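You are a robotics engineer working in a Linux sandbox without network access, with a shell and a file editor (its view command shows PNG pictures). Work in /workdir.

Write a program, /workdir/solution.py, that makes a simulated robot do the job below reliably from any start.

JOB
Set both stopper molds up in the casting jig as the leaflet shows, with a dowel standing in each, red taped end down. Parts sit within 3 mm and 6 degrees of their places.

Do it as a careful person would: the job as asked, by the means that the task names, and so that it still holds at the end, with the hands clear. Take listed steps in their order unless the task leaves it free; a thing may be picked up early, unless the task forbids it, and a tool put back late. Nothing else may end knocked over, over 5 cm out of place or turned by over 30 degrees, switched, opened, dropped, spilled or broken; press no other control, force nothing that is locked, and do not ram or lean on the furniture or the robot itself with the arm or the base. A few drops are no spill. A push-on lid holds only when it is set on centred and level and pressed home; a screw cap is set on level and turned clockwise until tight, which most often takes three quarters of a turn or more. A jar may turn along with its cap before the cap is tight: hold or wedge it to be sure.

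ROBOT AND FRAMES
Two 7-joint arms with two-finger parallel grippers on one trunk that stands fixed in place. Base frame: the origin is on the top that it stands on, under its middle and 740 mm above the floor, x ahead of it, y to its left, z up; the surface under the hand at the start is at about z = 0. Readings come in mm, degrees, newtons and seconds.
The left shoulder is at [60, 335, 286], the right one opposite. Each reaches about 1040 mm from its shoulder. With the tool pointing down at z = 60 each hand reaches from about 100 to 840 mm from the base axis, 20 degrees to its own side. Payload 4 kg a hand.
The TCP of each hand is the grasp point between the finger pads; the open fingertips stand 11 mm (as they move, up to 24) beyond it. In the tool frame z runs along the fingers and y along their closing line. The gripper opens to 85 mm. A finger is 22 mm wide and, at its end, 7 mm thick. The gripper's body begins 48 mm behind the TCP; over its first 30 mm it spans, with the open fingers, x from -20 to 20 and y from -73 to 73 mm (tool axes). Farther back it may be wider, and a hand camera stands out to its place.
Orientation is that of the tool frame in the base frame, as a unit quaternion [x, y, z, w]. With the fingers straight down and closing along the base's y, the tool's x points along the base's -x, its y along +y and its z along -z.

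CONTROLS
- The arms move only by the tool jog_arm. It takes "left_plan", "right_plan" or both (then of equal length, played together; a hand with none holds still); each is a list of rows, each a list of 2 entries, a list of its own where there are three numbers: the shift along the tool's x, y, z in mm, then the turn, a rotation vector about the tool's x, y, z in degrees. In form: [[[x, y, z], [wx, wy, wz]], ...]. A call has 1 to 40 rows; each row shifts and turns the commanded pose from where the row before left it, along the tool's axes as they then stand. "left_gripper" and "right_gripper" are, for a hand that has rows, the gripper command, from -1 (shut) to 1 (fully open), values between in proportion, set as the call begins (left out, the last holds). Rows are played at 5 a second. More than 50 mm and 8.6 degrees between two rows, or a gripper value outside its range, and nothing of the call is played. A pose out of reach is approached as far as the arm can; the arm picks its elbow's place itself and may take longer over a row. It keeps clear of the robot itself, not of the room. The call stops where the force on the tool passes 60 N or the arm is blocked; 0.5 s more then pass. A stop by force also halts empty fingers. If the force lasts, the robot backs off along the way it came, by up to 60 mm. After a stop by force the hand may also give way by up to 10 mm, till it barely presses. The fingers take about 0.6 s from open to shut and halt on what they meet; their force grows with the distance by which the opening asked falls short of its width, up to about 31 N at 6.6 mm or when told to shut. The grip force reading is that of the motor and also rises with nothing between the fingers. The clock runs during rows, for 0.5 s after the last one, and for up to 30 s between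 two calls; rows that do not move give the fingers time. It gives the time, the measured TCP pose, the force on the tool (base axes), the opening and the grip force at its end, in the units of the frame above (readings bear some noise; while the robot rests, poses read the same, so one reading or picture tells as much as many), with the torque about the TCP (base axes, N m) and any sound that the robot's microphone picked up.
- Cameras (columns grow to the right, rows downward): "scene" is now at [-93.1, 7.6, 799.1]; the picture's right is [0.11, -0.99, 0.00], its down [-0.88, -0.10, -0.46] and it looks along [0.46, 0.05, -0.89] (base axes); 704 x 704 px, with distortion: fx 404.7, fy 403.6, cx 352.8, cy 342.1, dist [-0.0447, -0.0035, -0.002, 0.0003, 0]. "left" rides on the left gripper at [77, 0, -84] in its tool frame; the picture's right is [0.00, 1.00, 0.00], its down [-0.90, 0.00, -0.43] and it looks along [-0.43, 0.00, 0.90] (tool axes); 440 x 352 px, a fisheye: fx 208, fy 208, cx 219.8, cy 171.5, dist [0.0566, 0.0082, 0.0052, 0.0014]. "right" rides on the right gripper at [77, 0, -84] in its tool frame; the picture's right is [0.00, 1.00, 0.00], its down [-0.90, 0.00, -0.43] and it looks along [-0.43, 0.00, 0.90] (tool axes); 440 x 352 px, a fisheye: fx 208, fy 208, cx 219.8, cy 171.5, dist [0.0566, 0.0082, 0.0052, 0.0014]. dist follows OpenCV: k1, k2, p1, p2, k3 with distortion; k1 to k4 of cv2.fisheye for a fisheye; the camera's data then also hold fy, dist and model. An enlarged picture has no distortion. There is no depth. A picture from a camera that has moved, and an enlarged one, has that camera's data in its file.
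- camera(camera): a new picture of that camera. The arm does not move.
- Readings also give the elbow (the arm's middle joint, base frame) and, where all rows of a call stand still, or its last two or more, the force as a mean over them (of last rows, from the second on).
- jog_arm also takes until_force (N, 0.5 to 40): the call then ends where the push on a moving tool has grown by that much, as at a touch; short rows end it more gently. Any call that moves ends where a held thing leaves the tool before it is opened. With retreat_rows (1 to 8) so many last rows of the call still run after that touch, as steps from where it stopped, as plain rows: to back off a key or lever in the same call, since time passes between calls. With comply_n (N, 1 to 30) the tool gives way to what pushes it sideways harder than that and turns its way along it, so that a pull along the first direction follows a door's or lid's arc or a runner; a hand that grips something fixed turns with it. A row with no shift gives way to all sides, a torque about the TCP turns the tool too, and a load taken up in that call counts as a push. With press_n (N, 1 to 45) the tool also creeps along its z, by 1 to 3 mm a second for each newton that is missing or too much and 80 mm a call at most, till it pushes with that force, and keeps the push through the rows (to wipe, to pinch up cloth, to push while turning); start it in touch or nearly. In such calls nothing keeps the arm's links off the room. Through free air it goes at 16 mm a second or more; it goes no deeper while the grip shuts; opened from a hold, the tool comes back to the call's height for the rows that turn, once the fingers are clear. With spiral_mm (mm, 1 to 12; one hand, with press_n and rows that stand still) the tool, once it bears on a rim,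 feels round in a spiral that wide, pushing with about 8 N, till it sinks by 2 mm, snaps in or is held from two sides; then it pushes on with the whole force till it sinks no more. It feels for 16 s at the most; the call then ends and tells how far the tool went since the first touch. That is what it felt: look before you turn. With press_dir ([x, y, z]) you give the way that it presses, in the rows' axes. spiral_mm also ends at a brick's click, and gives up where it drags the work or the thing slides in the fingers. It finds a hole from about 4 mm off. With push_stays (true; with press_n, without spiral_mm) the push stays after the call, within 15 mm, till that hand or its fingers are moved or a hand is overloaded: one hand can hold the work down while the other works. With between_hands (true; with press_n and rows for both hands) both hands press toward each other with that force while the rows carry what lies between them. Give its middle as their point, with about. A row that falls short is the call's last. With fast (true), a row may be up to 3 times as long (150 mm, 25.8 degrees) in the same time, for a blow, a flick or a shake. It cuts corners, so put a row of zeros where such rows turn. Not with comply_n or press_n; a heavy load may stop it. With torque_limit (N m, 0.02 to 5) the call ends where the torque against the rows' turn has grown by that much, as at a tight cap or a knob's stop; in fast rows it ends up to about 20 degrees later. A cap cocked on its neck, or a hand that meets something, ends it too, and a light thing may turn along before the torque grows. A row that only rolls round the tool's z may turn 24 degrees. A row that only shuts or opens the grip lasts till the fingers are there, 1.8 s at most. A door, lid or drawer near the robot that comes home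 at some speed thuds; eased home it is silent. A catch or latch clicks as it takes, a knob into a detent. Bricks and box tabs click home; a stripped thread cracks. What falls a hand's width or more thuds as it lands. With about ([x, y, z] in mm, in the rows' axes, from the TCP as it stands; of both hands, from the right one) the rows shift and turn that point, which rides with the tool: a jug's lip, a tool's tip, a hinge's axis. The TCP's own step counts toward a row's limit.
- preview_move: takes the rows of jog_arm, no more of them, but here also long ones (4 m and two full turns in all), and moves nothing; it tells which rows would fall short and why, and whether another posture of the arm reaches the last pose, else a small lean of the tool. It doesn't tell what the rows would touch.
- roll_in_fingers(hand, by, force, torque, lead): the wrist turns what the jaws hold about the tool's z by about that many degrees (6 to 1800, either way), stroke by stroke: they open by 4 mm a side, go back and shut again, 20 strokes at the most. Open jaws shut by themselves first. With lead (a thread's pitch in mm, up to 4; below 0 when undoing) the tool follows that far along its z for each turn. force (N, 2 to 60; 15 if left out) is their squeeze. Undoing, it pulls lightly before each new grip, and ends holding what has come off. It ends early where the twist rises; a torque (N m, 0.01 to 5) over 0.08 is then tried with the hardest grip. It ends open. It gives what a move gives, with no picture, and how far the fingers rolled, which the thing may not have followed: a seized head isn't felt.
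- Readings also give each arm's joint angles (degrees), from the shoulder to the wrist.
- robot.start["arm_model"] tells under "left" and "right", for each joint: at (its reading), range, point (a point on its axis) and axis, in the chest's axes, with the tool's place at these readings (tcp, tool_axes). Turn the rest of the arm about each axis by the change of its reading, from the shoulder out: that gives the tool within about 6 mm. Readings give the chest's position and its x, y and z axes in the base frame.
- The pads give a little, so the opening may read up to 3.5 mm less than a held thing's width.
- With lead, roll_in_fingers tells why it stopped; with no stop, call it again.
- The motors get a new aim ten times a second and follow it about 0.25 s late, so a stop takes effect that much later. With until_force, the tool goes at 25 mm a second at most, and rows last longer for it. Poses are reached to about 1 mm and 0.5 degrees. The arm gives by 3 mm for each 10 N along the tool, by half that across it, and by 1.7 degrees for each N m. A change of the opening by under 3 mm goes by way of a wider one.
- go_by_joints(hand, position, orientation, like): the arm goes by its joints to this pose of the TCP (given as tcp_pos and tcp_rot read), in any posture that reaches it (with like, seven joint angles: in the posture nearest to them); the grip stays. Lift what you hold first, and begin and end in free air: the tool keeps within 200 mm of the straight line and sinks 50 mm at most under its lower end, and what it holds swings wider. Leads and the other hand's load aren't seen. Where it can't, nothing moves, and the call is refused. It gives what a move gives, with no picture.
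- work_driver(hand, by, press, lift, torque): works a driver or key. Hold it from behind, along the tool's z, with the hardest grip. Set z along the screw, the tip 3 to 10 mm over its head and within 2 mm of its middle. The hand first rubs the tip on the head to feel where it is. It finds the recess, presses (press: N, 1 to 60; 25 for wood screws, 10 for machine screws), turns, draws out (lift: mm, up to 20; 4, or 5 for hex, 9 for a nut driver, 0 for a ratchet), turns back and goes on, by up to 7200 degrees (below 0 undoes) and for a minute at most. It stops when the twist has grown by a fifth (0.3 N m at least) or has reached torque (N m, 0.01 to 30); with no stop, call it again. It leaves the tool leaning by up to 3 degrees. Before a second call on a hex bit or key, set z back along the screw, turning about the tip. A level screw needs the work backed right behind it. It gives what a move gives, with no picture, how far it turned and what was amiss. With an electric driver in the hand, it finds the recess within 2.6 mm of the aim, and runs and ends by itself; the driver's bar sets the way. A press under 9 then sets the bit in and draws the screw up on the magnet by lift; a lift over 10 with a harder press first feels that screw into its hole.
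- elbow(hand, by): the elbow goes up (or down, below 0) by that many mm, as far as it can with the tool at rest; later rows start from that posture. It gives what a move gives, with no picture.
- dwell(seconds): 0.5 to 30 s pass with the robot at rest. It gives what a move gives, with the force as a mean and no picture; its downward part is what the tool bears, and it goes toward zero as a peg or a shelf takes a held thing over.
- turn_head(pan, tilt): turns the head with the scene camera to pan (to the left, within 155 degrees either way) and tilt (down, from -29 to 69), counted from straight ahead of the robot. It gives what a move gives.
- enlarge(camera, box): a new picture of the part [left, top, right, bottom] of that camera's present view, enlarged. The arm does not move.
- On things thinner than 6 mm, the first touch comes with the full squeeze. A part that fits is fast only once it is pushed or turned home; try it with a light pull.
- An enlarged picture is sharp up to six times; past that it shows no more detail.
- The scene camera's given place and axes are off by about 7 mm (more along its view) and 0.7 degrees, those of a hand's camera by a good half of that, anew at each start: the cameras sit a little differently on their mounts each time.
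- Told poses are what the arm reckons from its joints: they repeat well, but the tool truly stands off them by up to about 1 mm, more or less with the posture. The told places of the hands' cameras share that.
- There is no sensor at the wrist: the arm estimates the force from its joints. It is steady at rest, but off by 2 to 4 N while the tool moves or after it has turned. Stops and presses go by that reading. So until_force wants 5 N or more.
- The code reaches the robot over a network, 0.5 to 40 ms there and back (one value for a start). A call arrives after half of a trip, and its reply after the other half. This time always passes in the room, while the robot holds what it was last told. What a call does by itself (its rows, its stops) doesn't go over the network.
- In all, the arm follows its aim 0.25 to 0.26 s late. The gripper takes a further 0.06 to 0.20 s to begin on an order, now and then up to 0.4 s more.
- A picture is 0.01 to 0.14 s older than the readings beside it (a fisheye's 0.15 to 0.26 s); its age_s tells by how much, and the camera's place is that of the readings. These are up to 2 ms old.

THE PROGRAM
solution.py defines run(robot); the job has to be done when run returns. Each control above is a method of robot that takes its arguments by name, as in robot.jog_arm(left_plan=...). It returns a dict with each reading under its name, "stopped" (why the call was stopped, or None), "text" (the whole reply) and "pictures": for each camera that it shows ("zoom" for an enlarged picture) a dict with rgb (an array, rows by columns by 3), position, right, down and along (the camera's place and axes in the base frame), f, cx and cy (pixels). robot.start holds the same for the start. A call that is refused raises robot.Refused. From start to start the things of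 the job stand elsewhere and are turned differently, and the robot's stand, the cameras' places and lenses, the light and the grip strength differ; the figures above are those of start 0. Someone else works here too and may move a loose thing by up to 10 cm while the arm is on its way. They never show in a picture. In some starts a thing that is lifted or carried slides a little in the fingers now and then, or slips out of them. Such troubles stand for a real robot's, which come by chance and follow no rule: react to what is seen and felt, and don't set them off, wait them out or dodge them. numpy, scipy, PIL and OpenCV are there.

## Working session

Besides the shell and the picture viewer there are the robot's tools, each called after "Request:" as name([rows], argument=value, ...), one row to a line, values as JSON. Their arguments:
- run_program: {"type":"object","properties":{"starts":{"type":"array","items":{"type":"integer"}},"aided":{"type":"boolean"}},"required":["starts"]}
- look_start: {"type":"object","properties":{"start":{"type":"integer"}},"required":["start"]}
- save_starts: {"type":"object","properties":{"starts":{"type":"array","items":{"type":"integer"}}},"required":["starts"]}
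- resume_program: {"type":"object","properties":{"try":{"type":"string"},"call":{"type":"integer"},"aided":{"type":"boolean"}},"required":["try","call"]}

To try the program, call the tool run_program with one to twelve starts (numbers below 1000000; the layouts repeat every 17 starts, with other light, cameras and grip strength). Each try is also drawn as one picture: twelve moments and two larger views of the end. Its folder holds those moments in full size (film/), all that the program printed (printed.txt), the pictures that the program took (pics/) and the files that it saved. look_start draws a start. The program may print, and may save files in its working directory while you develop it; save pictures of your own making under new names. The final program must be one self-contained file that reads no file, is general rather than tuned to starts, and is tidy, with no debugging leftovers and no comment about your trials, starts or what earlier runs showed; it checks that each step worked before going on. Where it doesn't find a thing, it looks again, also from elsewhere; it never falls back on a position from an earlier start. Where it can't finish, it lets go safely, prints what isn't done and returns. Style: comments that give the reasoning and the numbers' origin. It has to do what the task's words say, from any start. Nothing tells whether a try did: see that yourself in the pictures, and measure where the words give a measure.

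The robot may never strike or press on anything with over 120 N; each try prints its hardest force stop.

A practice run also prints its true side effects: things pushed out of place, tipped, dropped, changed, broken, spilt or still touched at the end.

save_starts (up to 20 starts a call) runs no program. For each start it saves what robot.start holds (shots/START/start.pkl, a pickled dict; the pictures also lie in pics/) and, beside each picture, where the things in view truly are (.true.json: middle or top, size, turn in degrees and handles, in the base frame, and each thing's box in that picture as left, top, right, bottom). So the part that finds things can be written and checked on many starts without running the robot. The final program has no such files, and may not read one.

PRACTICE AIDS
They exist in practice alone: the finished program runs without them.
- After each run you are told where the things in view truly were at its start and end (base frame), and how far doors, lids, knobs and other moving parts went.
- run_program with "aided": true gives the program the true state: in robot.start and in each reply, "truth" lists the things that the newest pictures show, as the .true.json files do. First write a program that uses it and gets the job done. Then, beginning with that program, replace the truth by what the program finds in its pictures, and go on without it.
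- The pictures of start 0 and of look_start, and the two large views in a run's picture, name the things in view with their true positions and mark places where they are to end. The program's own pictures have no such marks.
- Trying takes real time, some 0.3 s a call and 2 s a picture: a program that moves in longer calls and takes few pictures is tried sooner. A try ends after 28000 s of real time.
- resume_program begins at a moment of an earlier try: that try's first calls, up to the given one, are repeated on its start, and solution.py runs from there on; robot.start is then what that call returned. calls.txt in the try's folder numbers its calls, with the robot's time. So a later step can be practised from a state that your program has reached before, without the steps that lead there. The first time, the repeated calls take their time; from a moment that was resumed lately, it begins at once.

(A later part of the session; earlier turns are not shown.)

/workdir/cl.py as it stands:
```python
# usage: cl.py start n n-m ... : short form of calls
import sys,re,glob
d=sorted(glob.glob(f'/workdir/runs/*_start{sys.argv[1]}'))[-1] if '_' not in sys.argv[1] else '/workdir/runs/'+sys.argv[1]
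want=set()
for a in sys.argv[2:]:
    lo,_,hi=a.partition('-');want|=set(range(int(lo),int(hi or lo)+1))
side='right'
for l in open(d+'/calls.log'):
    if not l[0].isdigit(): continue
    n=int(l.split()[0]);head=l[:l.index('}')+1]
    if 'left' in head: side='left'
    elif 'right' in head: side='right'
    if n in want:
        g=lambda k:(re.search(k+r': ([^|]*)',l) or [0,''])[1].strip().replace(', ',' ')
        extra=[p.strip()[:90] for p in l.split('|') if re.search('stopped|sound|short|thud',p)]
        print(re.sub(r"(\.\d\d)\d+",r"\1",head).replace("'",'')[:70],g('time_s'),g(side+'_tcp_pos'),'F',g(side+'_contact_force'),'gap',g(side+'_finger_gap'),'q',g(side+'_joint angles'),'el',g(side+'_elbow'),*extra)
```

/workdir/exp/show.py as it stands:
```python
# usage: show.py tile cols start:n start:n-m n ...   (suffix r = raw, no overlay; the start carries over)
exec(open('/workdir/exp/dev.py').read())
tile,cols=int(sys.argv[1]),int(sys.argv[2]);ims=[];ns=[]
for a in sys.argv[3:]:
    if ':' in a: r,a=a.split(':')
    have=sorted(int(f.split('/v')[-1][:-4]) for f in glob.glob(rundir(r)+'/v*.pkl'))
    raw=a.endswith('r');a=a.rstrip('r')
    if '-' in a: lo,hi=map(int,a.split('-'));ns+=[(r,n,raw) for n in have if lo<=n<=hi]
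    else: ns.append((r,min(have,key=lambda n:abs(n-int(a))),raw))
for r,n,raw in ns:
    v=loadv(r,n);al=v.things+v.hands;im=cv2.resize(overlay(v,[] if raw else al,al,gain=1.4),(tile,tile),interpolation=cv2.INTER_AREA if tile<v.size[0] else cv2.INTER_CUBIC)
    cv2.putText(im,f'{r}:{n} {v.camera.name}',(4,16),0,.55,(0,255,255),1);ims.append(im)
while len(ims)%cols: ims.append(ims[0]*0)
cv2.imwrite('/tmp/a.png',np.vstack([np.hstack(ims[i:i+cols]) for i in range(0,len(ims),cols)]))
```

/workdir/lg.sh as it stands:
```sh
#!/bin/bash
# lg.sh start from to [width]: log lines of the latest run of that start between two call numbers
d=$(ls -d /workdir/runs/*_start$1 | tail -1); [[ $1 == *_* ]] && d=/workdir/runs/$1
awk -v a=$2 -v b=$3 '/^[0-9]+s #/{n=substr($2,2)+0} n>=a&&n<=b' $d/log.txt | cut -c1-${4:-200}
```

```bash
cd /workdir && grep -n -E "SABOTAGE|^[0-9]+s #[0-9]+ !|choose|STOPPED" runs/029_start56/log.txt | cut -c1-230
```

```text
46:76s #55 choose -> Plan(right <mold half [166.8 313.6 23.3] yaw 127.4 up [0 0 1]> tcp [180.1 296.3 44.7] lean 15/15 cam -53/-90 w 22 gc 4.0 open 42 cost 8.7) (0.8)
54:117s #73 SABOTAGE mold half T([246.7 89.9 195.4] cam -90 lean 15) 0
55:118s #74 ! travel Trouble('the part left the fingers')
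56:118s #74 ! attempt Trouble('the part left the fingers')
70:125s #79 choose -> Plan(right <mold half [131.7 262.5 23.5] yaw 167.0 up [0 0 1]> tcp [156.7 256.7 43.9] lean 15/15 cam -13/-90 w 22 gc 4.7 open 42 cost 10.2) (1.2)
87:170s #108 choose -> Plan(right <mold half [99.9 63.7 23.4] yaw 39.8 up [-0 0 1]> tcp [114.5 75.8 45.2] lean 0/0 cam 40/90 w 22 gc 4.0 open 42 cost 4.5) (0.5)
102:213s #142 choose -> Plan(right <mold half [315.0 205.3 23.4] yaw -94.6 up [-0 -0 1]> tcp [312.0 205.5 42.1] lean 0/0 cam 175/-180 w 50 gc 0.0 open 70 cost 2.5) (9.4)
119:263s #170 choose -> Plan(right <mold half [68.3 185.3 23.5] yaw -74.7 up [-0 -0 1]> tcp [73.4 167.0 45.3] lean 0/0 cam -75/-135 w 22 gc 4.0 open 42 cost 5.8) (9.8)
142:331s #201 choose -> Plan(right <mold half [290.1 298.3 23.2] yaw -134.5 up [-0 0 1]> tcp [288.0 300.4 41.9] lean 0/0 cam 135/-180 w 50 gc 0.0 open 70 cost 3.3) (0.1)
158:382s #235 choose -> Plan(left <collar [442.2 409.2 9.42] yaw 141.7 up [-0 -0 1]> tcp [442.2 409.2 22.4] lean 0/0 cam -38/90 w 54 gc 0.0 open 74 cost 1.7) (0.2)
165:422s #255 SABOTAGE collar T([375.0 196.4 283.7] cam 26 lean 0) 0
166:423s #256 ! travel Trouble('the part left the fingers')
167:423s #256 ! attempt Trouble('the part left the fingers')
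189:459s #277 choose -> Plan(right <collar [361.5 233.3 19.76] yaw 47.8 up [0 0.4 -0.92]> tcp [356.4 237.9 35.4] lean 24/0 cam -132/90 w 54 gc 1.0 open 74 cost 5.7) (0.2)
196:482s #291 STOPPED stopped in row 15 (right hand): the held thing left the tool; the commanded pose is now the measured one
197:483s #292 ! travel Trouble('the part left the fingers')
198:483s #292 ! attempt Trouble('the part left the fingers')
220:526s #313 choose -> Plan(left <collar [333.3 183.9 31.9] yaw 2.8 up [-0.04 0 1]> tcp [333.9 183.8 48.9] lean 2/0 cam 3/-90 w 54 gc 1.0 open 74 cost 3.1) (0.9)
235:594s #347 choose -> Plan(right <upright [447.3 -217.0 62.2] yaw 111.9 up [-0 0 1]> tcp [447.3 -217.0 89.0] lean 0/0 cam -68/90 w 20 gc 0.0 open 40 cost 1.1) (0.2)
245:627s #367 SABOTAGE upright T([445.4 -211.5 285.0] cam -68 lean 0) 0
246:628s #368 ! travel Trouble('the part left the fingers')
247:628s #368 ! attempt Trouble('the part left the fingers')
262:633s #379 choose -> Plan(right <upright [409.5 -295.9 62.6] yaw 83.7 up [0 0 1]> tcp [409.6 -295.9 89.4] lean 0/0 cam -96/90 w 20 gc 0.0 open 40 cost 2.2) (0.7)
281:698s #418 choose -> Plan(right <upright [513.0 -260.8 10.19] yaw 38.3 up [-0 1 -0]> tcp [522.9 -273.4 30.2] lean 0/0 cam -52/-90 w 30 gc 3.0 open 50 cost 3.1) (1.8)
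284:709s #423 ! attempt Trouble('the arm was stopped (it fell short)')
286:709s #423 choose -> Plan(right <upright [513.0 -260.8 10.19] yaw 38.3 up [-0 1 -0]> tcp [522.9 -273.4 30.2] lean 0/0 cam 128/90 w 30 gc 3.0 open 50 cost 3.1) (2.0)
288:723s #425 ! travel Trouble('the arm was stopped (it fell short)')
289:723s #425 ! attempt Trouble('the arm was stopped (it fell short)')
291:723s #425 choose -> Plan(right <upright [513.0 -260.8 10.19] yaw 38.3 up [-0 1 -0]> tcp [522.9 -273.4 30.2] lean 0/0 cam -52/-45 w 30 gc 3.0 open 50 cost 4.1) (2.0)
314:771s #460 choose -> Plan(right <upright [439.3 -248.4 10.41] yaw 44.7 up [-0 1 -0]> tcp [435.6 -244.5 29.8] lean 30/60 cam -45/90 w 30 gc 6.0 open 50 cost 19.3) (2.2)
337:828s #494 choose -> Plan(left <upright [329.5 380.7 62.4] yaw 179.9 up [0 0 1]> tcp [329.6 380.7 89.2] lean 0/0 cam -0/90 w 20 gc 0.0 open 40 cost 0.9) (0.1)
351:883s #527 choose -> Plan(left <bridge bar [369.8 61.6 10.04] yaw 90.6 up [0 -0 1]> tcp [369.8 61.6 26.2] lean 0/0 cam -89/90 w 32 gc 0.0 open 52 cost 0.2) (0.2)
365:935s #561 choose -> Plan(left <dowel [250.6 -135.1 88.1] yaw -89.8 up [0 -0 1]> tcp [250.7 -135.1 154.0] lean 0/0 cam 90/90 w 8 gc 0.0 open 28 cost 0.7) (0.6)
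380:977s #593 choose -> Plan(left <dowel [250.6 -215.3 88.1] yaw -89.9 up [-0 -0 1]> tcp [250.7 -215.3 154.0] lean 0/0 cam 90/90 w 8 gc 0.0 open 28 cost 0.9) (0.2)
```

```bash
cd /workdir && grep -n -E "SABOTAGE|^[0-9]+s #[0-9]+ !|choose|STOPPED" runs/029_start61/log.txt | tail -28| cut -c1-230
```

```text
241:583s #373 choose -> Plan(left <collar [421.0 98.7 21.0] yaw -58.7 up [-0 -0.48 0.88]> tcp [428.1 103.0 36.0] lean 29/0 cam 121/90 w 54 gc 1.0 open 74 cost 4.8) (0.1)
256:635s #407 choose -> Plan(left <upright [146.7 4.84 62.3] yaw 69.6 up [-0 0 1]> tcp [146.8 4.87 89.2] lean 0/0 cam -110/90 w 20 gc 0.0 open 40 cost 0.1) (0.2)
263:672s #425 SABOTAGE upright T([341.0 94.6 246.8] cam 90 lean 0) 0
264:673s #426 ! travel Trouble('the part left the fingers')
265:673s #426 ! attempt Trouble('the part left the fingers')
287:716s #448 choose -> Plan(right <upright [439.7 -64.0 62.4] yaw 158.8 up [0 0 1]> tcp [439.8 -64.0 89.3] lean 0/0 cam -21/90 w 20 gc 0.0 open 40 cost 0.9) (1.4)
302:758s #475 choose -> Plan(right <upright [198.1 64.2 23.7] yaw -66.2 up [0.06 0.96 -0.26]> tcp [178.8 56.7 38.9] lean 16/0 cam 25/90 w 30 gc 3.0 open 50 cost 4.4) (4.8)
326:801s #507 choose -> Plan(left <upright [210.6 196.2 10.19] yaw -0.1 up [-0 1 0]> tcp [210.6 173.6 29.6] lean 30/60 cam -90/90 w 30 gc 3.6 open 50 cost 14.4) (1.9)
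349:849s #540 choose -> Plan(left <upright [450.2 299.5 62.4] yaw 179.6 up [0 0 1]> tcp [450.3 299.5 89.2] lean 0/0 cam -0/90 w 20 gc 0.0 open 40 cost 1.0) (0.1)
363:890s #568 choose -> Plan(left <bridge bar [237.3 -49.9 10.57] yaw 88.9 up [-0 -0 1]> tcp [237.3 -49.9 26.7] lean 0/0 cam -91/90 w 32 gc 0.0 open 42 cost 1.9) (0.5)
377:940s #597 choose -> Plan(right <dowel [349.7 -235.2 88.3] yaw -90.3 up [0 -0 1]> tcp [349.9 -235.1 154.3] lean 0/0 cam 90/90 w 8 gc 0.0 open 28 cost 0.8) (0.6)
385:971s #616 SABOTAGE dowel T([348.1 -227.7 350.7] cam 89 lean 0) 0
386:972s #617 ! travel Trouble('the part left the fingers')
387:972s #617 ! attempt Trouble('the part left the fingers')
426:1164s #670 choose -> Plan(right <dowel [349.1 -315.3 88.7] yaw -90.2 up [-0 -0 1]> tcp [349.3 -315.3 154.6] lean 0/0 cam 90/90 w 8 gc 0.0 open 28 cost 1.9) (0.2)
438:1205s #693 ! attempt Trouble('the part is not where the hand expected it')
471:1390s #735 choose -> Plan(right <dowel [349.1 -317.1 88.9] yaw -90.2 up [-0.03 -0 1]> tcp [349.3 -318.9 154.9] lean 2/0 cam 150/150 w 8 gc 0.0 open 28 cost 1.0) (0.3)
488:1458s #768 choose -> None (0.0)
522:1568s #809 choose -> Plan(left <dowel [136.3 -294.0 3.94] yaw 44.6 up [1 0 0]> tcp [136.7 -227.3 26.9] lean 30/30 cam -90/90 w 8 gc 7.1 open 28 cost 12.8) (1.2)
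529:1596s #822 ! travel Trouble('there is no clear way for the arm')
530:1596s #822 ! set_down Trouble('there is no clear way for the arm')
531:1596s #822 ! attempt Trouble('there is no clear way for the arm')
535:1596s #822 ! travel Trouble('there is no clear way for the arm')
536:1596s #822 ! set_down Trouble('there is no clear way for the arm')
539:1596s #822 ! travel Trouble('there is no clear way for the arm')
540:1596s #822 ! set_down Trouble('there is no clear way for the arm')
554:1633s #839 choose -> Plan(left <dowel [135.3 -274.3 3.94] yaw 45.2 up [1 0 0]> tcp [135.1 -207.5 26.9] lean 30/30 cam -90/-135 w 8 gc 7.1 open 28 cost 14.3) (1.5)
577:1690s #876 choose -> Plan(left <dowel [489.9 338.4 3.94] yaw -0.1 up [1 0 0]> tcp [449.8 298.3 26.9] lean 30/60 cam -135/-150 w 8 gc 4.1 open 28 cost 14.3) (0.3)
```

```bash
cd /workdir && python cl.py 56 418-428 | cut -c1-330; echo; ./lg.sh 61 809 840 220
```

```text
418 enlarge {camera: scene, box: [191, 308, 308, 426]}   F  gap  q  el 
419 preview_move {right_plan: 6}   F  gap  q  el 
420 jog_arm {right_plan: 25, right_gripper: 0.17} 707.0 [524.8 -273.7 172.5] F [2.1 -0.1 5.4] gap 49.7 q [13.6 29.0 9.9 94.4 -5.3 56.9 -53.5] el [260.8 -287.1 652.9]
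421 dwell {seconds: 0.5} 708.0 [524.6 -273.8 172.5] F [1.8 -0.5 5.0] gap 49.7 q [13.6 29.0 9.9 94.4 -5.2 56.9 -53.5] el [260.2 -287.1 653.1]
422 enlarge {camera: right, box: [75, 0, 360, 260]}   F  gap  q  el 
423 jog_arm {right_plan: 4, right_gripper: 0.17} 709.4 [531.6 -274.2 121.2] F [0.6 -2.2 38.7] gap 49.7 q [15.4 32.6 10.9 100.0 -5.1 45.0 -54.8] el [281.0 -275.0 640.1]
424 preview_move {right_plan: 12}   F  gap  q  el 
425 jog_arm {right_plan: 32, right_gripper: 0.17} 723.2 [515.5 -273.5 146.4] F [0.2 1.7 2.9] gap 49.7 q [-19.5 38.7 -39.5 93.1 22.9 60.5 102.2] el [302.9 -422.9 616.9]
426 elbow {hand: right, by: 200} 727.3 [515.5 -273.4 146.5] F [0.6 -0.9 2.0] gap 49.7 q [3.2 32.4 -2.4 94.1 -2.2 57.1 124.2] el [285.1 -323.0 641.0]
427 preview_move {right_plan: 12}   F  gap  q  el 
428 jog_arm {right_plan: 32, right_gripper: 0.17} 741.5 [522.6 -273.5 169.6] F [0.8 1.0 1.2] gap 49.7 q [35.4 34.1 44.3 95.5 -25.9 61.5 -35.0] el [258.9 -197.0 632.2]

1568s #809   anyhow <dowel [136.3 -294.0 3.94] yaw 44.6 up [1 0 0]> q0.89 f0.99 e178
1568s #809 > search [dowel]
1568s #809 choose -> Plan(left <dowel [136.3 -294.0 3.94] yaw 44.6 up [1 0 0]> tcp [136.7 -227.3 26.9] lean 30/30 cam -90/90 w 8 gc 7.1 open 28 cost 12.8) (1.2)
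1568s #809 > travel T([137.2 -157.3 148.2] cam -90 lean 30)
1585s #813   confirm <dowel [136.3 -294.0 3.94] yaw 44.6 up [1 0 0]> <dowel [136.4 -294.5 3.94] yaw 44.9 up [1 0 0]> q0.97 f0.98 e39
1588s #816 look_at -> <dowel [136.5 -294.1 3.94] yaw 45.1 up [1 0 0]> q0.93 f0.84 e99 (0.1)
1593s #819 look_at -> <dowel [136.9 -294.2 3.94] yaw 45.2 up [1 0 0]> q0.86 f0.85 e84 (0.1)
1596s #822 > set_down T([450.0 160.0 3.94] cam -135 lean 90)
1596s #822 > travel T([450.1 178.2 66.9] cam 90 lean 30)
1596s #822 ! travel Trouble('there is no clear way for the arm')
1596s #822 ! set_down Trouble('there is no clear way for the arm')
1596s #822 ! attempt Trouble('there is no clear way for the arm')
1596s #822 > put_aside
1596s #822 > set_down T([450.0 160.0 3.94] cam -135 lean 90)
1596s #822 > travel T([450.1 178.2 66.9] cam 90 lean 30)
1596s #822 ! travel Trouble('there is no clear way for the arm')
1596s #822 ! set_down Trouble('there is no clear way for the arm')
1596s #822 > set_down T([450.4 160.0 4] cam -124 lean 90)
1596s #822 > travel T([450.5 178.2 67.0] cam 90 lean 30)
1596s #822 ! travel Trouble('there is no clear way for the arm')
1596s #822 ! set_down Trouble('there is no clear way for the arm')
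1624s #825 > survey
1624s #825 > travel T([150.0 790.0 380.0] cam -30 lean 0)
1633s #830   confirm <dowel [136.4 -274.6 3.64] yaw 0.7 up [1 0 0]> <dowel [135.3 -274.3 3.94] yaw 45.2 up [1 0 0]> q0.92 f0.99 e122
1633s #831   placed <mold half [346.0 28.0 33.0] yaw 90.2 up [0.01 0.01 1]> q0.80 f0.99 e40 [0.6 0.79]
1633s #832   placed <mold half [345.6 -68.2 33.2] yaw 89.7 up [0 0 1]> q0.50 f0.99 e43 [0.6 0.09]
1633s #833   placed <mold half [322.8 27.7 34.3] yaw -90.9 up [0 -0.02 1]> q0.89 f0.99 e90 [0.99 0.79]
1633s #834   placed <mold half [323.0 -68.2 34.1] yaw -90.6 up [0.01 0.01 1]> q0.80 f0.95 e82 [1.17 1.15]
1633s #835   placed <collar [334.5 -20.0 34.4] yaw -89.9 up [-0.01 0.01 1]> q0.98 f1.00 e193 [0.21 0.76]
1633s #836   placed <upright [334.3 98.0 72.7] yaw -90.5 up [0 -0.01 1]> q0.93 f0.99 e68 [0.78 0.51]
1633s #837   placed <upright [334.0 -138.0 72.3] yaw -90.5 up [-0 -0.01 1]> q0.93 f0.99 e73 [0.72 0.63]
1633s #838   placed <bridge bar [334.7 -19.84 120.0] yaw -90.2 up [0 0.01 1]> q0.99 f1.00 e291 [0.35 0.19]
1633s #839   placed <dowel [333.9 27.5 108.7] yaw -90.1 up [0 0 1]> q0.95 f0.98 e64 [0.79 0.34]
1633s #839 > attempt right dowel
1633s #839 choose -> Plan(left <dowel [135.3 -274.3 3.94] yaw 45.2 up [1 0 0]> tcp [135.1 -207.5 26.9] lean 30/30 cam -90/-135 w 8 gc 7.1 open 28 cost 14.3) (1.5)
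1633s #839 > travel T([134.9 -137.5 148.2] cam -90 lean 30)
```

```bash
cd /workdir && ./lg.sh 61 617 740 190 | grep -v "> travel" | head -70
```

```text
972s #617 ! travel Trouble('the part left the fingers')
972s #617 ! attempt Trouble('the part left the fingers')
972s #617 > survey
976s #621   confirm <dowel [349.1 -315.3 88.7] yaw -90.2 up [-0 -0 1]> <dowel [349.6 -316.6 89.1] yaw -90.2 up [-0.02 -0 1]> q1.00 f0.97 e19
976s #622   confirm <dowel [348.8 -227.8 85.0] yaw -90.8 up [-0 0 1]> <dowel [348.4 -226.3 84.7] yaw -90.8 up [0.01 -0.01 1]> q0.15 f0.72 e-25
976s #623   confirm <dowel [349.1 -235.1 88.5] yaw -90.2 up [0 0 1]> <dowel [346.7 -234.3 87.8] yaw -90.4 up [-0 -0.01 1]> q0.12 f0.74 e-31
976s #624   candidate <dowel [467.9 -509.4 3.94] yaw -87.1 up [1 0 0]> q0.57 f0.72 e32?
976s #625   candidate <dowel [504.6 500.9 3.94] yaw 134.7 up [1 0 0]> q0.95 f0.72 e100?
976s #626   candidate <dowel [331.3 501.6 3.94] yaw 134.7 up [1 0 0]> q0.97 f0.72 e110?
976s #627   candidate <dowel [460.9 -646.4 3.94] yaw 85.2 up [1 0 0]> q0.79 f0.72 e66?
976s #628   candidate <dowel [396.6 721.0 3.95] yaw 164.3 up [-0 1 -0]> q0.21 f0.98 e-23
976s #629   candidate <dowel [523.7 786.8 3.85] yaw 164.2 up [0 1 0]> q0.17 f0.72 e-26
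976s #629 > inspect dowel [440.5 -356.4 20.0]
1048s #638   anyhow <dowel [349.9 -271.0 99.0] yaw 90.2 up [0.44 -0 0.9]> q0.98 f0.99 e187
1048s #638 > inspect dowel [443.0 -360.1 20.0]
1048s #638 > inspect dowel [369.5 -450.9 20.0]
1092s #649   anyhow <dowel [336.6 -506.3 3.94] yaw 44.6 up [1 0 0]> q0.72 f0.71 e136
1092s #649 > inspect dowel [354.5 -487.0 20.0]
1092s #649 > inspect dowel [369.9 -500.4 20.0]
1092s #649 > inspect dowel [348.8 -227.8 0]
1138s #660   anyhow <dowel [349.9 -271.1 99.1] yaw 89.9 up [0.44 -0 0.9]> q0.98 f0.99 e206
1164s #663   placed <mold half [345.9 27.6 33.0] yaw 89.7 up [-0.01 0.01 1]> q0.75 f0.99 e44 [0.68 0.49]
1164s #664   placed <mold half [345.5 -68.4 33.1] yaw 89.7 up [-0.01 0.01 1]> q0.55 f0.99 e41 [0.76 0.67]
1164s #665   placed <mold half [322.8 27.7 34.3] yaw -90.8 up [0 -0.02 1]> q0.88 f0.99 e84 [0.97 0.67]
1164s #666   placed <mold half [323.0 -68.3 34.1] yaw -90.6 up [0.01 0.01 1]> q0.79 f0.96 e81 [1.23 1.19]
1164s #667   placed <collar [334.5 -20.1 34.4] yaw -89.9 up [-0.01 0.01 1]> q0.99 f1.00 e197 [0.22 0.77]
1164s #668   placed <upright [334.3 98.0 72.7] yaw -90.5 up [0 -0.01 1]> q0.91 f0.99 e67 [0.8 0.53]
1164s #669   placed <upright [334.0 -138.0 72.4] yaw -90.6 up [-0 -0.01 1]> q0.93 f0.99 e73 [0.69 0.66]
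1164s #670   placed <bridge bar [334.8 -19.61 120.1] yaw -90.2 up [0 0.01 1]> q1.00 f1.00 e300 [0.32 0.13]
1164s #670 > attempt left dowel
1164s #670 choose -> Plan(right <dowel [349.1 -315.3 88.7] yaw -90.2 up [-0 -0 1]> tcp [349.3 -315.3 154.6] lean 0/0 cam 90/90 w 8 gc 0.0 open 28 cost 1.9) (0.2)
1170s #674   confirm <dowel [349.1 -315.3 88.7] yaw -90.2 up [-0 -0 1]> <dowel [349.3 -316.6 88.9] yaw -90.3 up [-0.03 -0.01 1]> q0.96 f0.73 e18
1170s #675   candidate <dowel [513.6 -583.7 3.92] yaw 171.1 up [-0 1 0]> q0.45 f0.60 e4
1170s #676   candidate <dowel [359.8 -505.2 3.95] yaw 22.7 up [0 1 -0]> q0.19 f0.72 e-27
1170s #677   candidate <dowel [393.2 -501.2 3.93] yaw 13.8 up [-0 1 0]> q0.20 f0.72 e-11
1189s #680 look_at -> <dowel [349.6 -314.4 91.5] yaw -90.0 up [-0.05 0.01 -1]> q0.68 f0.72 e61 (0.1)
1191s #682 > inspect dowel [349.1 -315.3 88.7]
1205s #693   anyhow <dowel [350.1 -271.2 99.5] yaw 90.1 up [0.44 -0 0.9]> q0.97 f0.99 e216
1205s #693 ! attempt Trouble('the part is not where the hand expected it')
1205s #693 > survey
1240s #698   confirm <dowel [349.1 -315.3 88.7] yaw -90.2 up [-0 -0 1]> <dowel [349.1 -317.1 88.9] yaw -90.2 up [-0.03 -0 1]> q1.00 f0.99 e94
1240s #699   confirm <dowel [349.1 -235.1 88.5] yaw -90.2 up [0 0 1]> <dowel [346.2 -234.2 87.6] yaw -90.4 up [-0.02 -0 1]> q0.13 f0.74 e-28
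1240s #700   candidate <dowel [466.9 -508.5 3.94] yaw 92.9 up [1 0 0]> q0.56 f0.72 e35?
1240s #701   candidate <dowel [332.1 501.7 3.94] yaw -45.3 up [1 0 0]> q0.95 f0.72 e110?
1240s #702   candidate <dowel [506.0 500.9 3.94] yaw -45.3 up [1 0 0]> q0.93 f0.72 e94?
1240s #703   candidate <dowel [396.8 719.3 3.92] yaw 163.5 up [-0 1 0]> q0.23 f0.98 e-19
1240s #704   candidate <dowel [453.8 -637.9 3.94] yaw 85.2 up [1 0 0]> q0.77 f0.72 e64?
1240s #705   candidate <dowel [514.4 788.7 3.91] yaw 171.3 up [-0 1 -0]> q0.22 f0.72 e-16
1240s #705 > inspect dowel [443.4 -360.8 20.0]
1310s #714   anyhow <dowel [350.0 -270.6 98.7] yaw 90.2 up [0.44 0 0.9]> q0.99 f0.99 e178
1310s #714 > inspect dowel [444.2 -362.3 20.0]
1310s #714 > inspect dowel [364.6 -441.4 20]
1355s #725   anyhow <dowel [336.9 -508.6 3.94] yaw 44.7 up [1 0 0]> q0.70 f0.71 e126
1355s #725 > inspect dowel [371.6 -469.7 20.0]
1355s #725 > inspect dowel [372.4 -469.8 20.0]
1390s #728   placed <mold half [346.0 27.8 32.9] yaw 90.1 up [-0 0.01 1]> q0.55 f0.99 e38 [0.63 0.41]
1390s #729   placed <mold half [345.5 -68.3 33.3] yaw 89.7 up [-0 0.01 1]> q0.60 f0.99 e42 [0.65 0.21]
1390s #730   placed <mold half [322.8 27.7 34.3] yaw -91.0 up [0 -0.02 1]> q0.91 f0.99 e88 [0.99 0.73]
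1390s #731   placed <mold half [323.0 -68.2 34.1] yaw -90.6 up [0.01 0.01 1]> q0.77 f0.95 e80 [1.19 1.1]
1390s #732   placed <collar [334.5 -20.0 34.4] yaw -89.9 up [-0.01 0.01 1]> q0.99 f1.00 e197 [0.23 0.76]
1390s #733   placed <upright [334.3 98.0 72.7] yaw -90.5 up [0 -0.01 1]> q0.93 f0.99 e69 [0.83 0.58]
1390s #734   placed <upright [334.0 -138.0 72.4] yaw -90.6 up [-0 -0.01 1]> q0.93 f0.99 e72 [0.69 0.65]
1390s #735   placed <bridge bar [334.8 -19.61 120.1] yaw -90.2 up [0 0.01 1]> q1.00 f1.00 e299 [0.3 0.12]
1390s #735 > attempt left dowel
1390s #735 choose -> Plan(right <dowel [349.1 -317.1 88.9] yaw -90.2 up [-0.03 -0 1]> tcp [349.3 -318.9 154.9] lean 2/0 cam 150/150 w 8 gc 0.0 open 28 cost 1.0) (0.3)
1396s #739   confirm <dowel [349.1 -317.1 88.9] yaw -90.2 up [-0.03 -0 1]> <dowel [350.5 -316.7 89.0] yaw -90.2 up [-0.02 0 1]> q0.91 f0.94 e16
1396s #740   candidate <dowel [368.6 -569.1 3.89] yaw 157.3 up [0 1 0]> q0.20 f0.85 e-22
```

```bash
cd /workdir && python exp/show.py 520 3 029_start56:422 029_start56:422r 029_start56:430 2>&1 | tail -3; grep -E "^(422|430) " runs/029_start56/truth.log | cut -c1-1500; ./lg.sh 56 418 432 200
```

```text
422 708.0 [('mold half', [224.0, 32.0, 33.0], -90.0, 0), ('mold half', [246.0, 32.0, 33.0], 90.0, 0), ('mold half', [224.0, 128.0, 33.0], -90.0, 0), ('mold half', [246.0, 128.0, 33.0], 90.0, 0), ('mold collar', [235.0, 79.0, 34.0], 90.0, 0), ('upright', [235.0, 198.0, 72.0], 90.0, 0), ('taped dowel', [250.0, -135.0, 89.0], -90.0, 0), ('upright', [513.0, -261.0, 10.0], 38.0, 90), ('taped dowel', [250.0, -215.0, 89.0], -90.0, 0), ('bridge bar', [370.0, 61.0, 10.0], -89.0, 0), ('brass post', [292.0, -340.0, 93.0], -90.0, 0), ('long stem', [292.0, -380.0, 55.0], -90.0, 0), ('leaflet', [503.0, -540.0, 133.0], -90.0, 0), ('long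 stem', [292.0, -420.0, 55.0], -90.0, 0), ('brass post', [292.0, -460.0, 93.0], -90.0, 0), ('short stem', [248.0, -360.0, 35.0], -90.0, 0)]
430 742.5 [('mold half', [224.0, 32.0, 33.0], -90.0, 0), ('mold half', [246.0, 32.0, 33.0], 90.0, 0), ('mold half', [224.0, 128.0, 33.0], -90.0, 0), ('mold half', [246.0, 128.0, 33.0], 90.0, 0), ('mold collar', [235.0, 79.0, 34.0], 90.0, 0), ('upright', [235.0, 198.0, 72.0], 90.0, 0), ('taped dowel', [250.0, -135.0, 89.0], -90.0, 0), ('upright', [513.0, -261.0, 10.0], 38.0, 90), ('taped dowel', [250.0, -215.0, 89.0], -90.0, 0), ('bridge bar', [370.0, 61.0, 10.0], -89.0, 0), ('brass post', [292.0, -340.0, 93.0], -90.0, 0), ('long stem', [292.0, -380.0, 55.0], -90.0, 0), ('long stem', [292.0, -420.0, 55.0], -90.0, 0), ('leaflet', [507.0, -557.0, 133.0], -91.0, 0), ('brass post', [292.0, -460.0, 93.0], -90.0, 0), ('short stem', [248.0, -360.0, 35.0], -90.0, 0)]
698s #418 in place? <upright [234.8 198.7 72.8] yaw -89.7 up [-0 0 1]> q0.98 f1.00 e273 [0.9 0.29]
698s #418 > attempt right upright
698s #418 choose -> Plan(right <upright [513.0 -260.8 10.19] yaw 38.3 up [-0 1 -0]> tcp [522.9 -273.4 30.2] lean 0/0 cam -52/-90 w 30 gc 3.0 open 50 cost 3.1) (1.8)
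698s #418 > travel T([523.1 -273.6 170.2] cam -52 lean 0)
708s #422   confirm <upright [513.0 -260.8 10.19] yaw 38.3 up [-0 1 -0]> <upright [512.7 -261.0 9.98] yaw 38.2 up [-0 1 0]> q0.97 f1.00 e46
709s #423 ! attempt Trouble('the arm was stopped (it fell short)')
709s #423 > attempt right upright
709s #423 choose -> Plan(right <upright [513.0 -260.8 10.19] yaw 38.3 up [-0 1 -0]> tcp [522.9 -273.4 30.2] lean 0/0 cam 128/90 w 30 gc 3.0 open 50 cost 3.1) (2.0)
709s #423 > travel T([523.1 -273.6 170.2] cam 128 lean 0)
723s #425 ! travel Trouble('the arm was stopped (it fell short)')
723s #425 ! attempt Trouble('the arm was stopped (it fell short)')
723s #425 > attempt right upright
723s #425 choose -> Plan(right <upright [513.0 -260.8 10.19] yaw 38.3 up [-0 1 -0]> tcp [522.9 -273.4 30.2] lean 0/0 cam -52/-45 w 30 gc 3.0 open 50 cost 4.1) (2.0)
723s #425 > travel T([523.1 -273.6 170.2] cam -52 lean 0)
742s #430   confirm <upright [513.0 -260.8 10.19] yaw 38.3 up [-0 1 -0]> <upright [512.3 -261.0 9.9] yaw 38.2 up [-0 1 0]> q0.98 f0.99 e46
```

View /tmp/a.png

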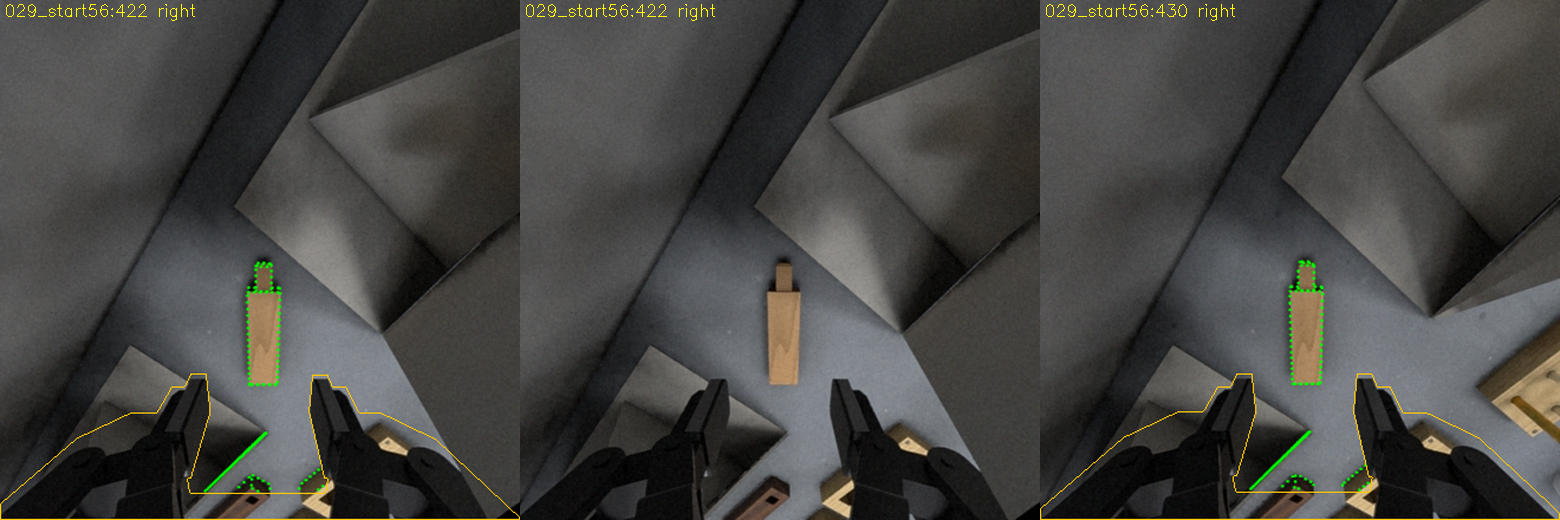

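```bash
cd /workdir && cat src/25_kit.py
```

```text
# All sizes below were measured in enlarged pictures of the kit, to about 0.2 mm.
MOLD_X, UPRIGHT_X = 48.0, 118.0         # from the jig's middle to a pocket, and to a slot
JIG_TOP, JIG_FLOOR = 24.0, 10.0         # heights of its face, and of the floor of pockets and slots
HALF_TOP, HALF_FLOOR = 46.0, 12.0       # heights of a mold half, and of the floor of its hollow
SHOULDER, TENON_TOP = 100.0, 124.0      # heights on an upright
BAR_HEIGHT = 20.0
DOWEL_LENGTH, TAPE_LENGTH = 170.0, 55.0
SIDES = (-1, 1)
HALF_TURNS = ((0, 0, 180), (180, 0, 0), (0, 180, 0))


def mold_half():
    """A block with chamfers round its top and underside, and half a cone cut out of its +y face."""
    foot, neck = (ring(span(49.8), span(21.8), z) for z in (1, HALF_TOP - 2))
    sole, top = ring(span(47), span(19), 0), ring(span(46), span(18), HALF_TOP)
    mouth = arc(17.8, HALF_TOP, y=11, angles=np.linspace(186.5, 353.5, 13))
    floor = arc(13.5, HALF_FLOOR, y=10.9, angles=np.linspace(180, 360, 13))
    lips = arc(17.5, HALF_TOP - 2, y=10.9, angles=[180, 360])
    round_back = [3, 0, 1, 2]
    edges = (tube(sole, foot) + list(zip(foot, neck)) + list(zip(neck, top)) + loop(floor)
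             + chain(np.r_[floor[:1], lips[:1], neck[round_back], lips[1:], floor[-1:]])
             + loop(np.r_[top[round_back], mouth[::-1]]))
    # The wall is cut into convex wedges, each from a piece of the cone to the nearest corners.
    wedges = (([0, 2], [3, 0]), ([2, 4], [0]), ([4, 6], [0]), ([6], [0, 1]),
              ([6, 8], [1]), ([8, 10], [1]), ([10, 12], [1, 2]))
    solids = [Solid(np.r_[mouth[a], floor[a], foot[c], neck[c], top[c]]) for a, c in wedges]
    base = Solid(np.r_[sole, foot, ring(span(49.8), span(21.8), HALF_FLOOR)])
    return Shape("mold half", "purple", solids + [base], edges)


def upright():
    """A post with a square tenon; both ends are chamfered."""
    body = [ring(span(27), span(17), 0)] + [ring(span(29.9), span(19.9), z) for z in (1, SHOULDER)]
    tenon = [ring(span(w), span(w), z) for w, z in ((14, SHOULDER), (14, TENON_TOP - 2), (10, TENON_TOP))]
    return Shape("upright", "oak", [Solid(np.vstack(body)), Solid(np.vstack(tenon))],
                 tube(*body) + tube(*tenon), HALF_TURNS[:1])


def dowel():
    """The taped end is at z = 0.  Both ends have a 1 mm chamfer."""
    rings = [arc(3, 0), arc(4, 1), arc(4, DOWEL_LENGTH - 1), arc(3, DOWEL_LENGTH)]
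    edges = [e for r in rings + [arc(4, TAPE_LENGTH)] for e in loop(r)]
    return Rod("dowel", "dowel", [Solid(np.vstack(rings))], edges, [(0, 0, a) for a in range(30, 360, 30)])


def leaflet():
    """A 420 x 300 mm sheet that leans at 60 degrees on a prop; the origin is under its lower edge."""
    sheet = carry(shift(z=3) @ turn(x=60), ring(span(420), (0, 300), 0))
    return Shape("leaflet", "paper", [Solid(np.r_[sheet, ring(span(420), (0, 195), 0)])], loop(sheet))


HALF, UPRIGHT, DOWEL, LEAFLET = mold_half(), upright(), dowel(), leaflet()
JIG = plate("jig", "pine", (299.8, 99.8, JIG_TOP),
            [(s * x, 0, length, width, JIG_FLOOR) for s in SIDES
             for x, length, width in ((MOLD_X, 51.1, 45.1), (UPRIGHT_X, 30.9, 20.9))], alike=HALF_TURNS[:1])
RACK = plate("dowel rack", "pine", (149.9, 89.9, 26), [(s * 40, 22, 31.5, 21.5, 4) for s in SIDES])
RACK_HOLES = [shift(s * 40, -25, 4) for s in SIDES]
COLLAR = plate("collar", "blue", (155.8, 53.8, 20), [(s * MOLD_X, 0, 51.2, 45.2, 0) for s in SIDES],
               alike=HALF_TURNS)
BAR = plate("bridge bar", "walnut", (275.8, 31.8, BAR_HEIGHT),
            [(s * UPRIGHT_X, 0, 15.5, 15.5, 0) for s in SIDES],
            bores=[(s * MOLD_X, 0, 9.4) for s in SIDES], alike=HALF_TURNS)
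PARTS = [COLLAR, HALF, BAR, UPRIGHT, DOWEL]


def post(radius, heights, x=0.0, y=0.0):
    return Solid(np.vstack([arc(radius, z, x, y, range(0, 360, 30)) for z in heights]))


def fingertip(gap):
    """How far beyond the TCP the fingers end: they swing on 57 mm links, from 11 (open) to 24."""
    return np.sqrt(57.0 ** 2 - (gap / 2 - 6) ** 2) - 33


@functools.lru_cache(maxsize=None)
def hand(gap):
    """The gripper and wrist in the tool frame, measured in pictures of them from two sides."""
    y, z = gap / 2, fingertip(gap)
    solids = []
    for s in SIDES:
        links = [(x * width, s * b, c) for x in SIDES for width, b, c in (
            (20, y + 1, z - 39), (20, y + 15, z - 39), (14, y + 31, z - 44), (14, y + 31, z - 53),
            (14, 68, -82), (14, 68, -98), (20, 5, -85))]
        solids += [block(span(22), (s * y, s * (y + 7)), (z - 38, z)),
                   block(span(16), (s * (y + 6), s * (y + 14.5)), (z - 40, z - 6)), Solid(links)]
    palm = Solid(np.r_[ring(span(40), span(40), -46), ring(span(40), span(84), -78), ring(span(76), span(84), -112)])
    return Shape("hand", None, solids + [
        palm, post(47, (-355, -110)), block((-54, -30), span(36), (-122, -84)),
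        block((30, 100), span(36), (-118, -74)), block((30, 82), span(94), (-175, -126))], [])


# The robot's own fixed parts: the foot, bracket and pole of the head, and the arms' bases.
TRUNK = Shape("trunk", None, [post(49, (0, 65)), block((-60, 77), span(62), (60, 116)),
                              Solid(np.r_[arc(22, 110, x=-5), arc(22, 720, x=-125)])], [])
ARM_BASE = Shape("arm base", None, [post(52, (0, 200)), post(85, (200, 345))], [])
# Round the jig, which is screwed to the table: the wall behind the table's edge, 410 mm off, and the
# next workplace to either side, where the head makes out little and a leaflet is the tallest thing.
SURROUNDINGS = [Shape("wall", None, [block(span(3000), (410, 900), (-100, 1200))], [])] + [
    Shape("next workplace", None, [block((s * 640, s * 1640), (-250, 500), (0, 280))], []) for s in SIDES]
# The part of the table that the hands reach, and a little more.
WORK_AREA = block((-100, 750), span(1300), span(10))
```

```bash
cd /workdir && for d in runs/027_* runs/028_* runs/029_*; do echo "== $d: $(grep 'find_fixtures.*leaflet 3' $d/log.txt | sed -E 's/.*-> //; s/ yaw [^>]*//g; s/<leaflet//g' | tr '\n' ' ')"; done; grep -B6 "find_fixtures.*leaflet 3" runs/029_start56/log.txt | grep -i leaflet | cut -c1-220
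```

```text
== runs/027_start34: [ [629.1 -17.49 131.4]>  [628.4 -652.6 131.4]>] (0.4) [ [608.7 -18.59 131.4]>  [608.9 -647.9 131.4]>] (0.5) 
== runs/027_start36: [ [616.2 -47.8 131.4]>  [613.2 -632.6 131.4]>] (0.5) [ [613.4 -50.8 131.4]>  [611.0 -639.5 131.4]>] (0.4) 
== runs/027_start37: [ [580.1 24.7 131.4]>  [600.9 -628.1 131.4]>] (0.4) [ [586.2 25.4 131.4]>  [608.9 -640.6 131.4]>] (0.4) 
== runs/027_start39: [ [528.5 61.0 131.4]>  [514.4 -539.4 131.4]>] (0.3) [ [520.5 58.7 131.4]>  [510.5 -545.9 131.4]>] (0.2) 
== runs/027_start42: [ [529.5 -127.6 131.4]>  [568.3 -660.7 131.4]>] (0.5) [ [523.3 -128.6 131.4]>  [560.6 -652.1 131.4]>] (0.4) 
== runs/027_start49: [ [543.4 -176.5 131.4]>  [593.5 -731.3 131.4]>] (0.3) [ [555.7 -182.0 131.4]>  [607.3 -748.8 131.4]>] (0.3) 
== runs/028_start14: [ [573.6 68.0 131.4]>  [546.3 -554.1 131.4]>] (0.3) [ [579.6 73.1 131.4]>  [559.9 -541.4 131.4]>] (0.3) 
== runs/028_start2: [ [613.1 -66.5 131.4]>  [608.9 -662.7 131.4]>] (0.3) [ [612.8 -52.7 131.4]>  [610.2 -649.3 131.4]>] (0.5) 
== runs/028_start3: [ [595.5 37.4 131.4]>  [626.3 -654.0 131.4]>] (0.5) [ [585.0 23.8 131.4]>  [607.4 -648.3 131.4]>] (0.5) 
== runs/028_start6: [ [604.4 77.8 131.4]>  [604.9 -615.9 131.4]>] (0.4) [ [608.8 50.7 131.4]>  [605.0 -642.0 131.4]>] (0.4) 
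== runs/028_start7: [ [653.0 6.52 131.4]>  [632.2 -654.2 131.4]>] (0.3) [ [626.5 6.42 131.4]>  [614.3 -648.5 131.4]>] (0.5) 
== runs/028_start9: [ [564.5 -2.45 131.4]>  [550.7 -591.9 131.4]>] (0.3) [ [574.0 0.29 131.4]>  [558.6 -596.5 131.4]>] (0.3) 
== runs/029_start52: [ [578.6 -71.9 131.4]>  [564.5 -664.5 131.4]>] (0.4) [ [571.8 -62.0 131.4]>] (0.3) 
== runs/029_start55: [ [629.8 2.9 131.4]>  [616.0 -662.3 131.4]>] (0.5) [ [620.8 -1.67 131.4]>] (0.5) 
== runs/029_start56: [ [529.8 62.4 131.4]>  [521.9 -568.0 131.4]>] (0.4) [ [520.8 58.3 131.4]>] (0.4) 
== runs/029_start61: [ [634.2 17.5 131.4]>  [631.9 -661.1 131.4]>] (0.4) [ [613.3 12.23 131.4]>] (0.3) 
== runs/029_start63: [ [539.3 37.5 131.4]>  [535.8 -591.6 131.4]>] (0.3) [ [558.1 29.3 131.4]>] (0.4) 
== runs/029_start66: [ [558.1 -177.5 131.4]>  [612.7 -736.5 131.4]>] (0.5) [ [556.9 -181.4 131.4]>] (0.3) 
22s #9   candidate <leaflet [529.8 62.4 131.4] yaw -88.4 up [-0 -0 1]> q0.74 f1.00 e46 <leaflet [531.9 63.6 135.9] yaw -89.9 up [-0.01 0.01 1]> q0.91 f1.00 e68
22s #9   candidate <leaflet [521.9 -568.0 131.4] yaw -90.7 up [0 -0 1]> q0.97 f0.91 e66 <leaflet [521.0 -566.8 132.4] yaw -90.7 up [0.01 0 1]> q0.96 f0.91 e64
22s #9 find_fixtures pic9 leaflet 3 -> [<leaflet [529.8 62.4 131.4] yaw -88.4 up [-0 -0 1]> <leaflet [521.9 -568.0 131.4] yaw -90.7 up [0 -0 1]>] (0.4)
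76s #41   candidate <leaflet [520.8 58.3 131.4] yaw -90.5 up [-0 -0 1]> q1.00 f1.00 e79 <leaflet [517.7 58.1 134.9] yaw -90.5 up [-0 -0 1]> q1.00 f1.00 e80
76s #41   candidate <leaflet [509.1 -541.6 131.4] yaw -90.3 up [0 -0 1]> q0.99 f0.87 e61 <leaflet [506.4 -539.0 134.3] yaw -90.1 up [0 -0 1]> q0.99 f0.86 e63
76s #41 find_fixtures pic9 leaflet 3 -> [<leaflet [520.8 58.3 131.4] yaw -90.5 up [-0 -0 1]>] (0.4)
```

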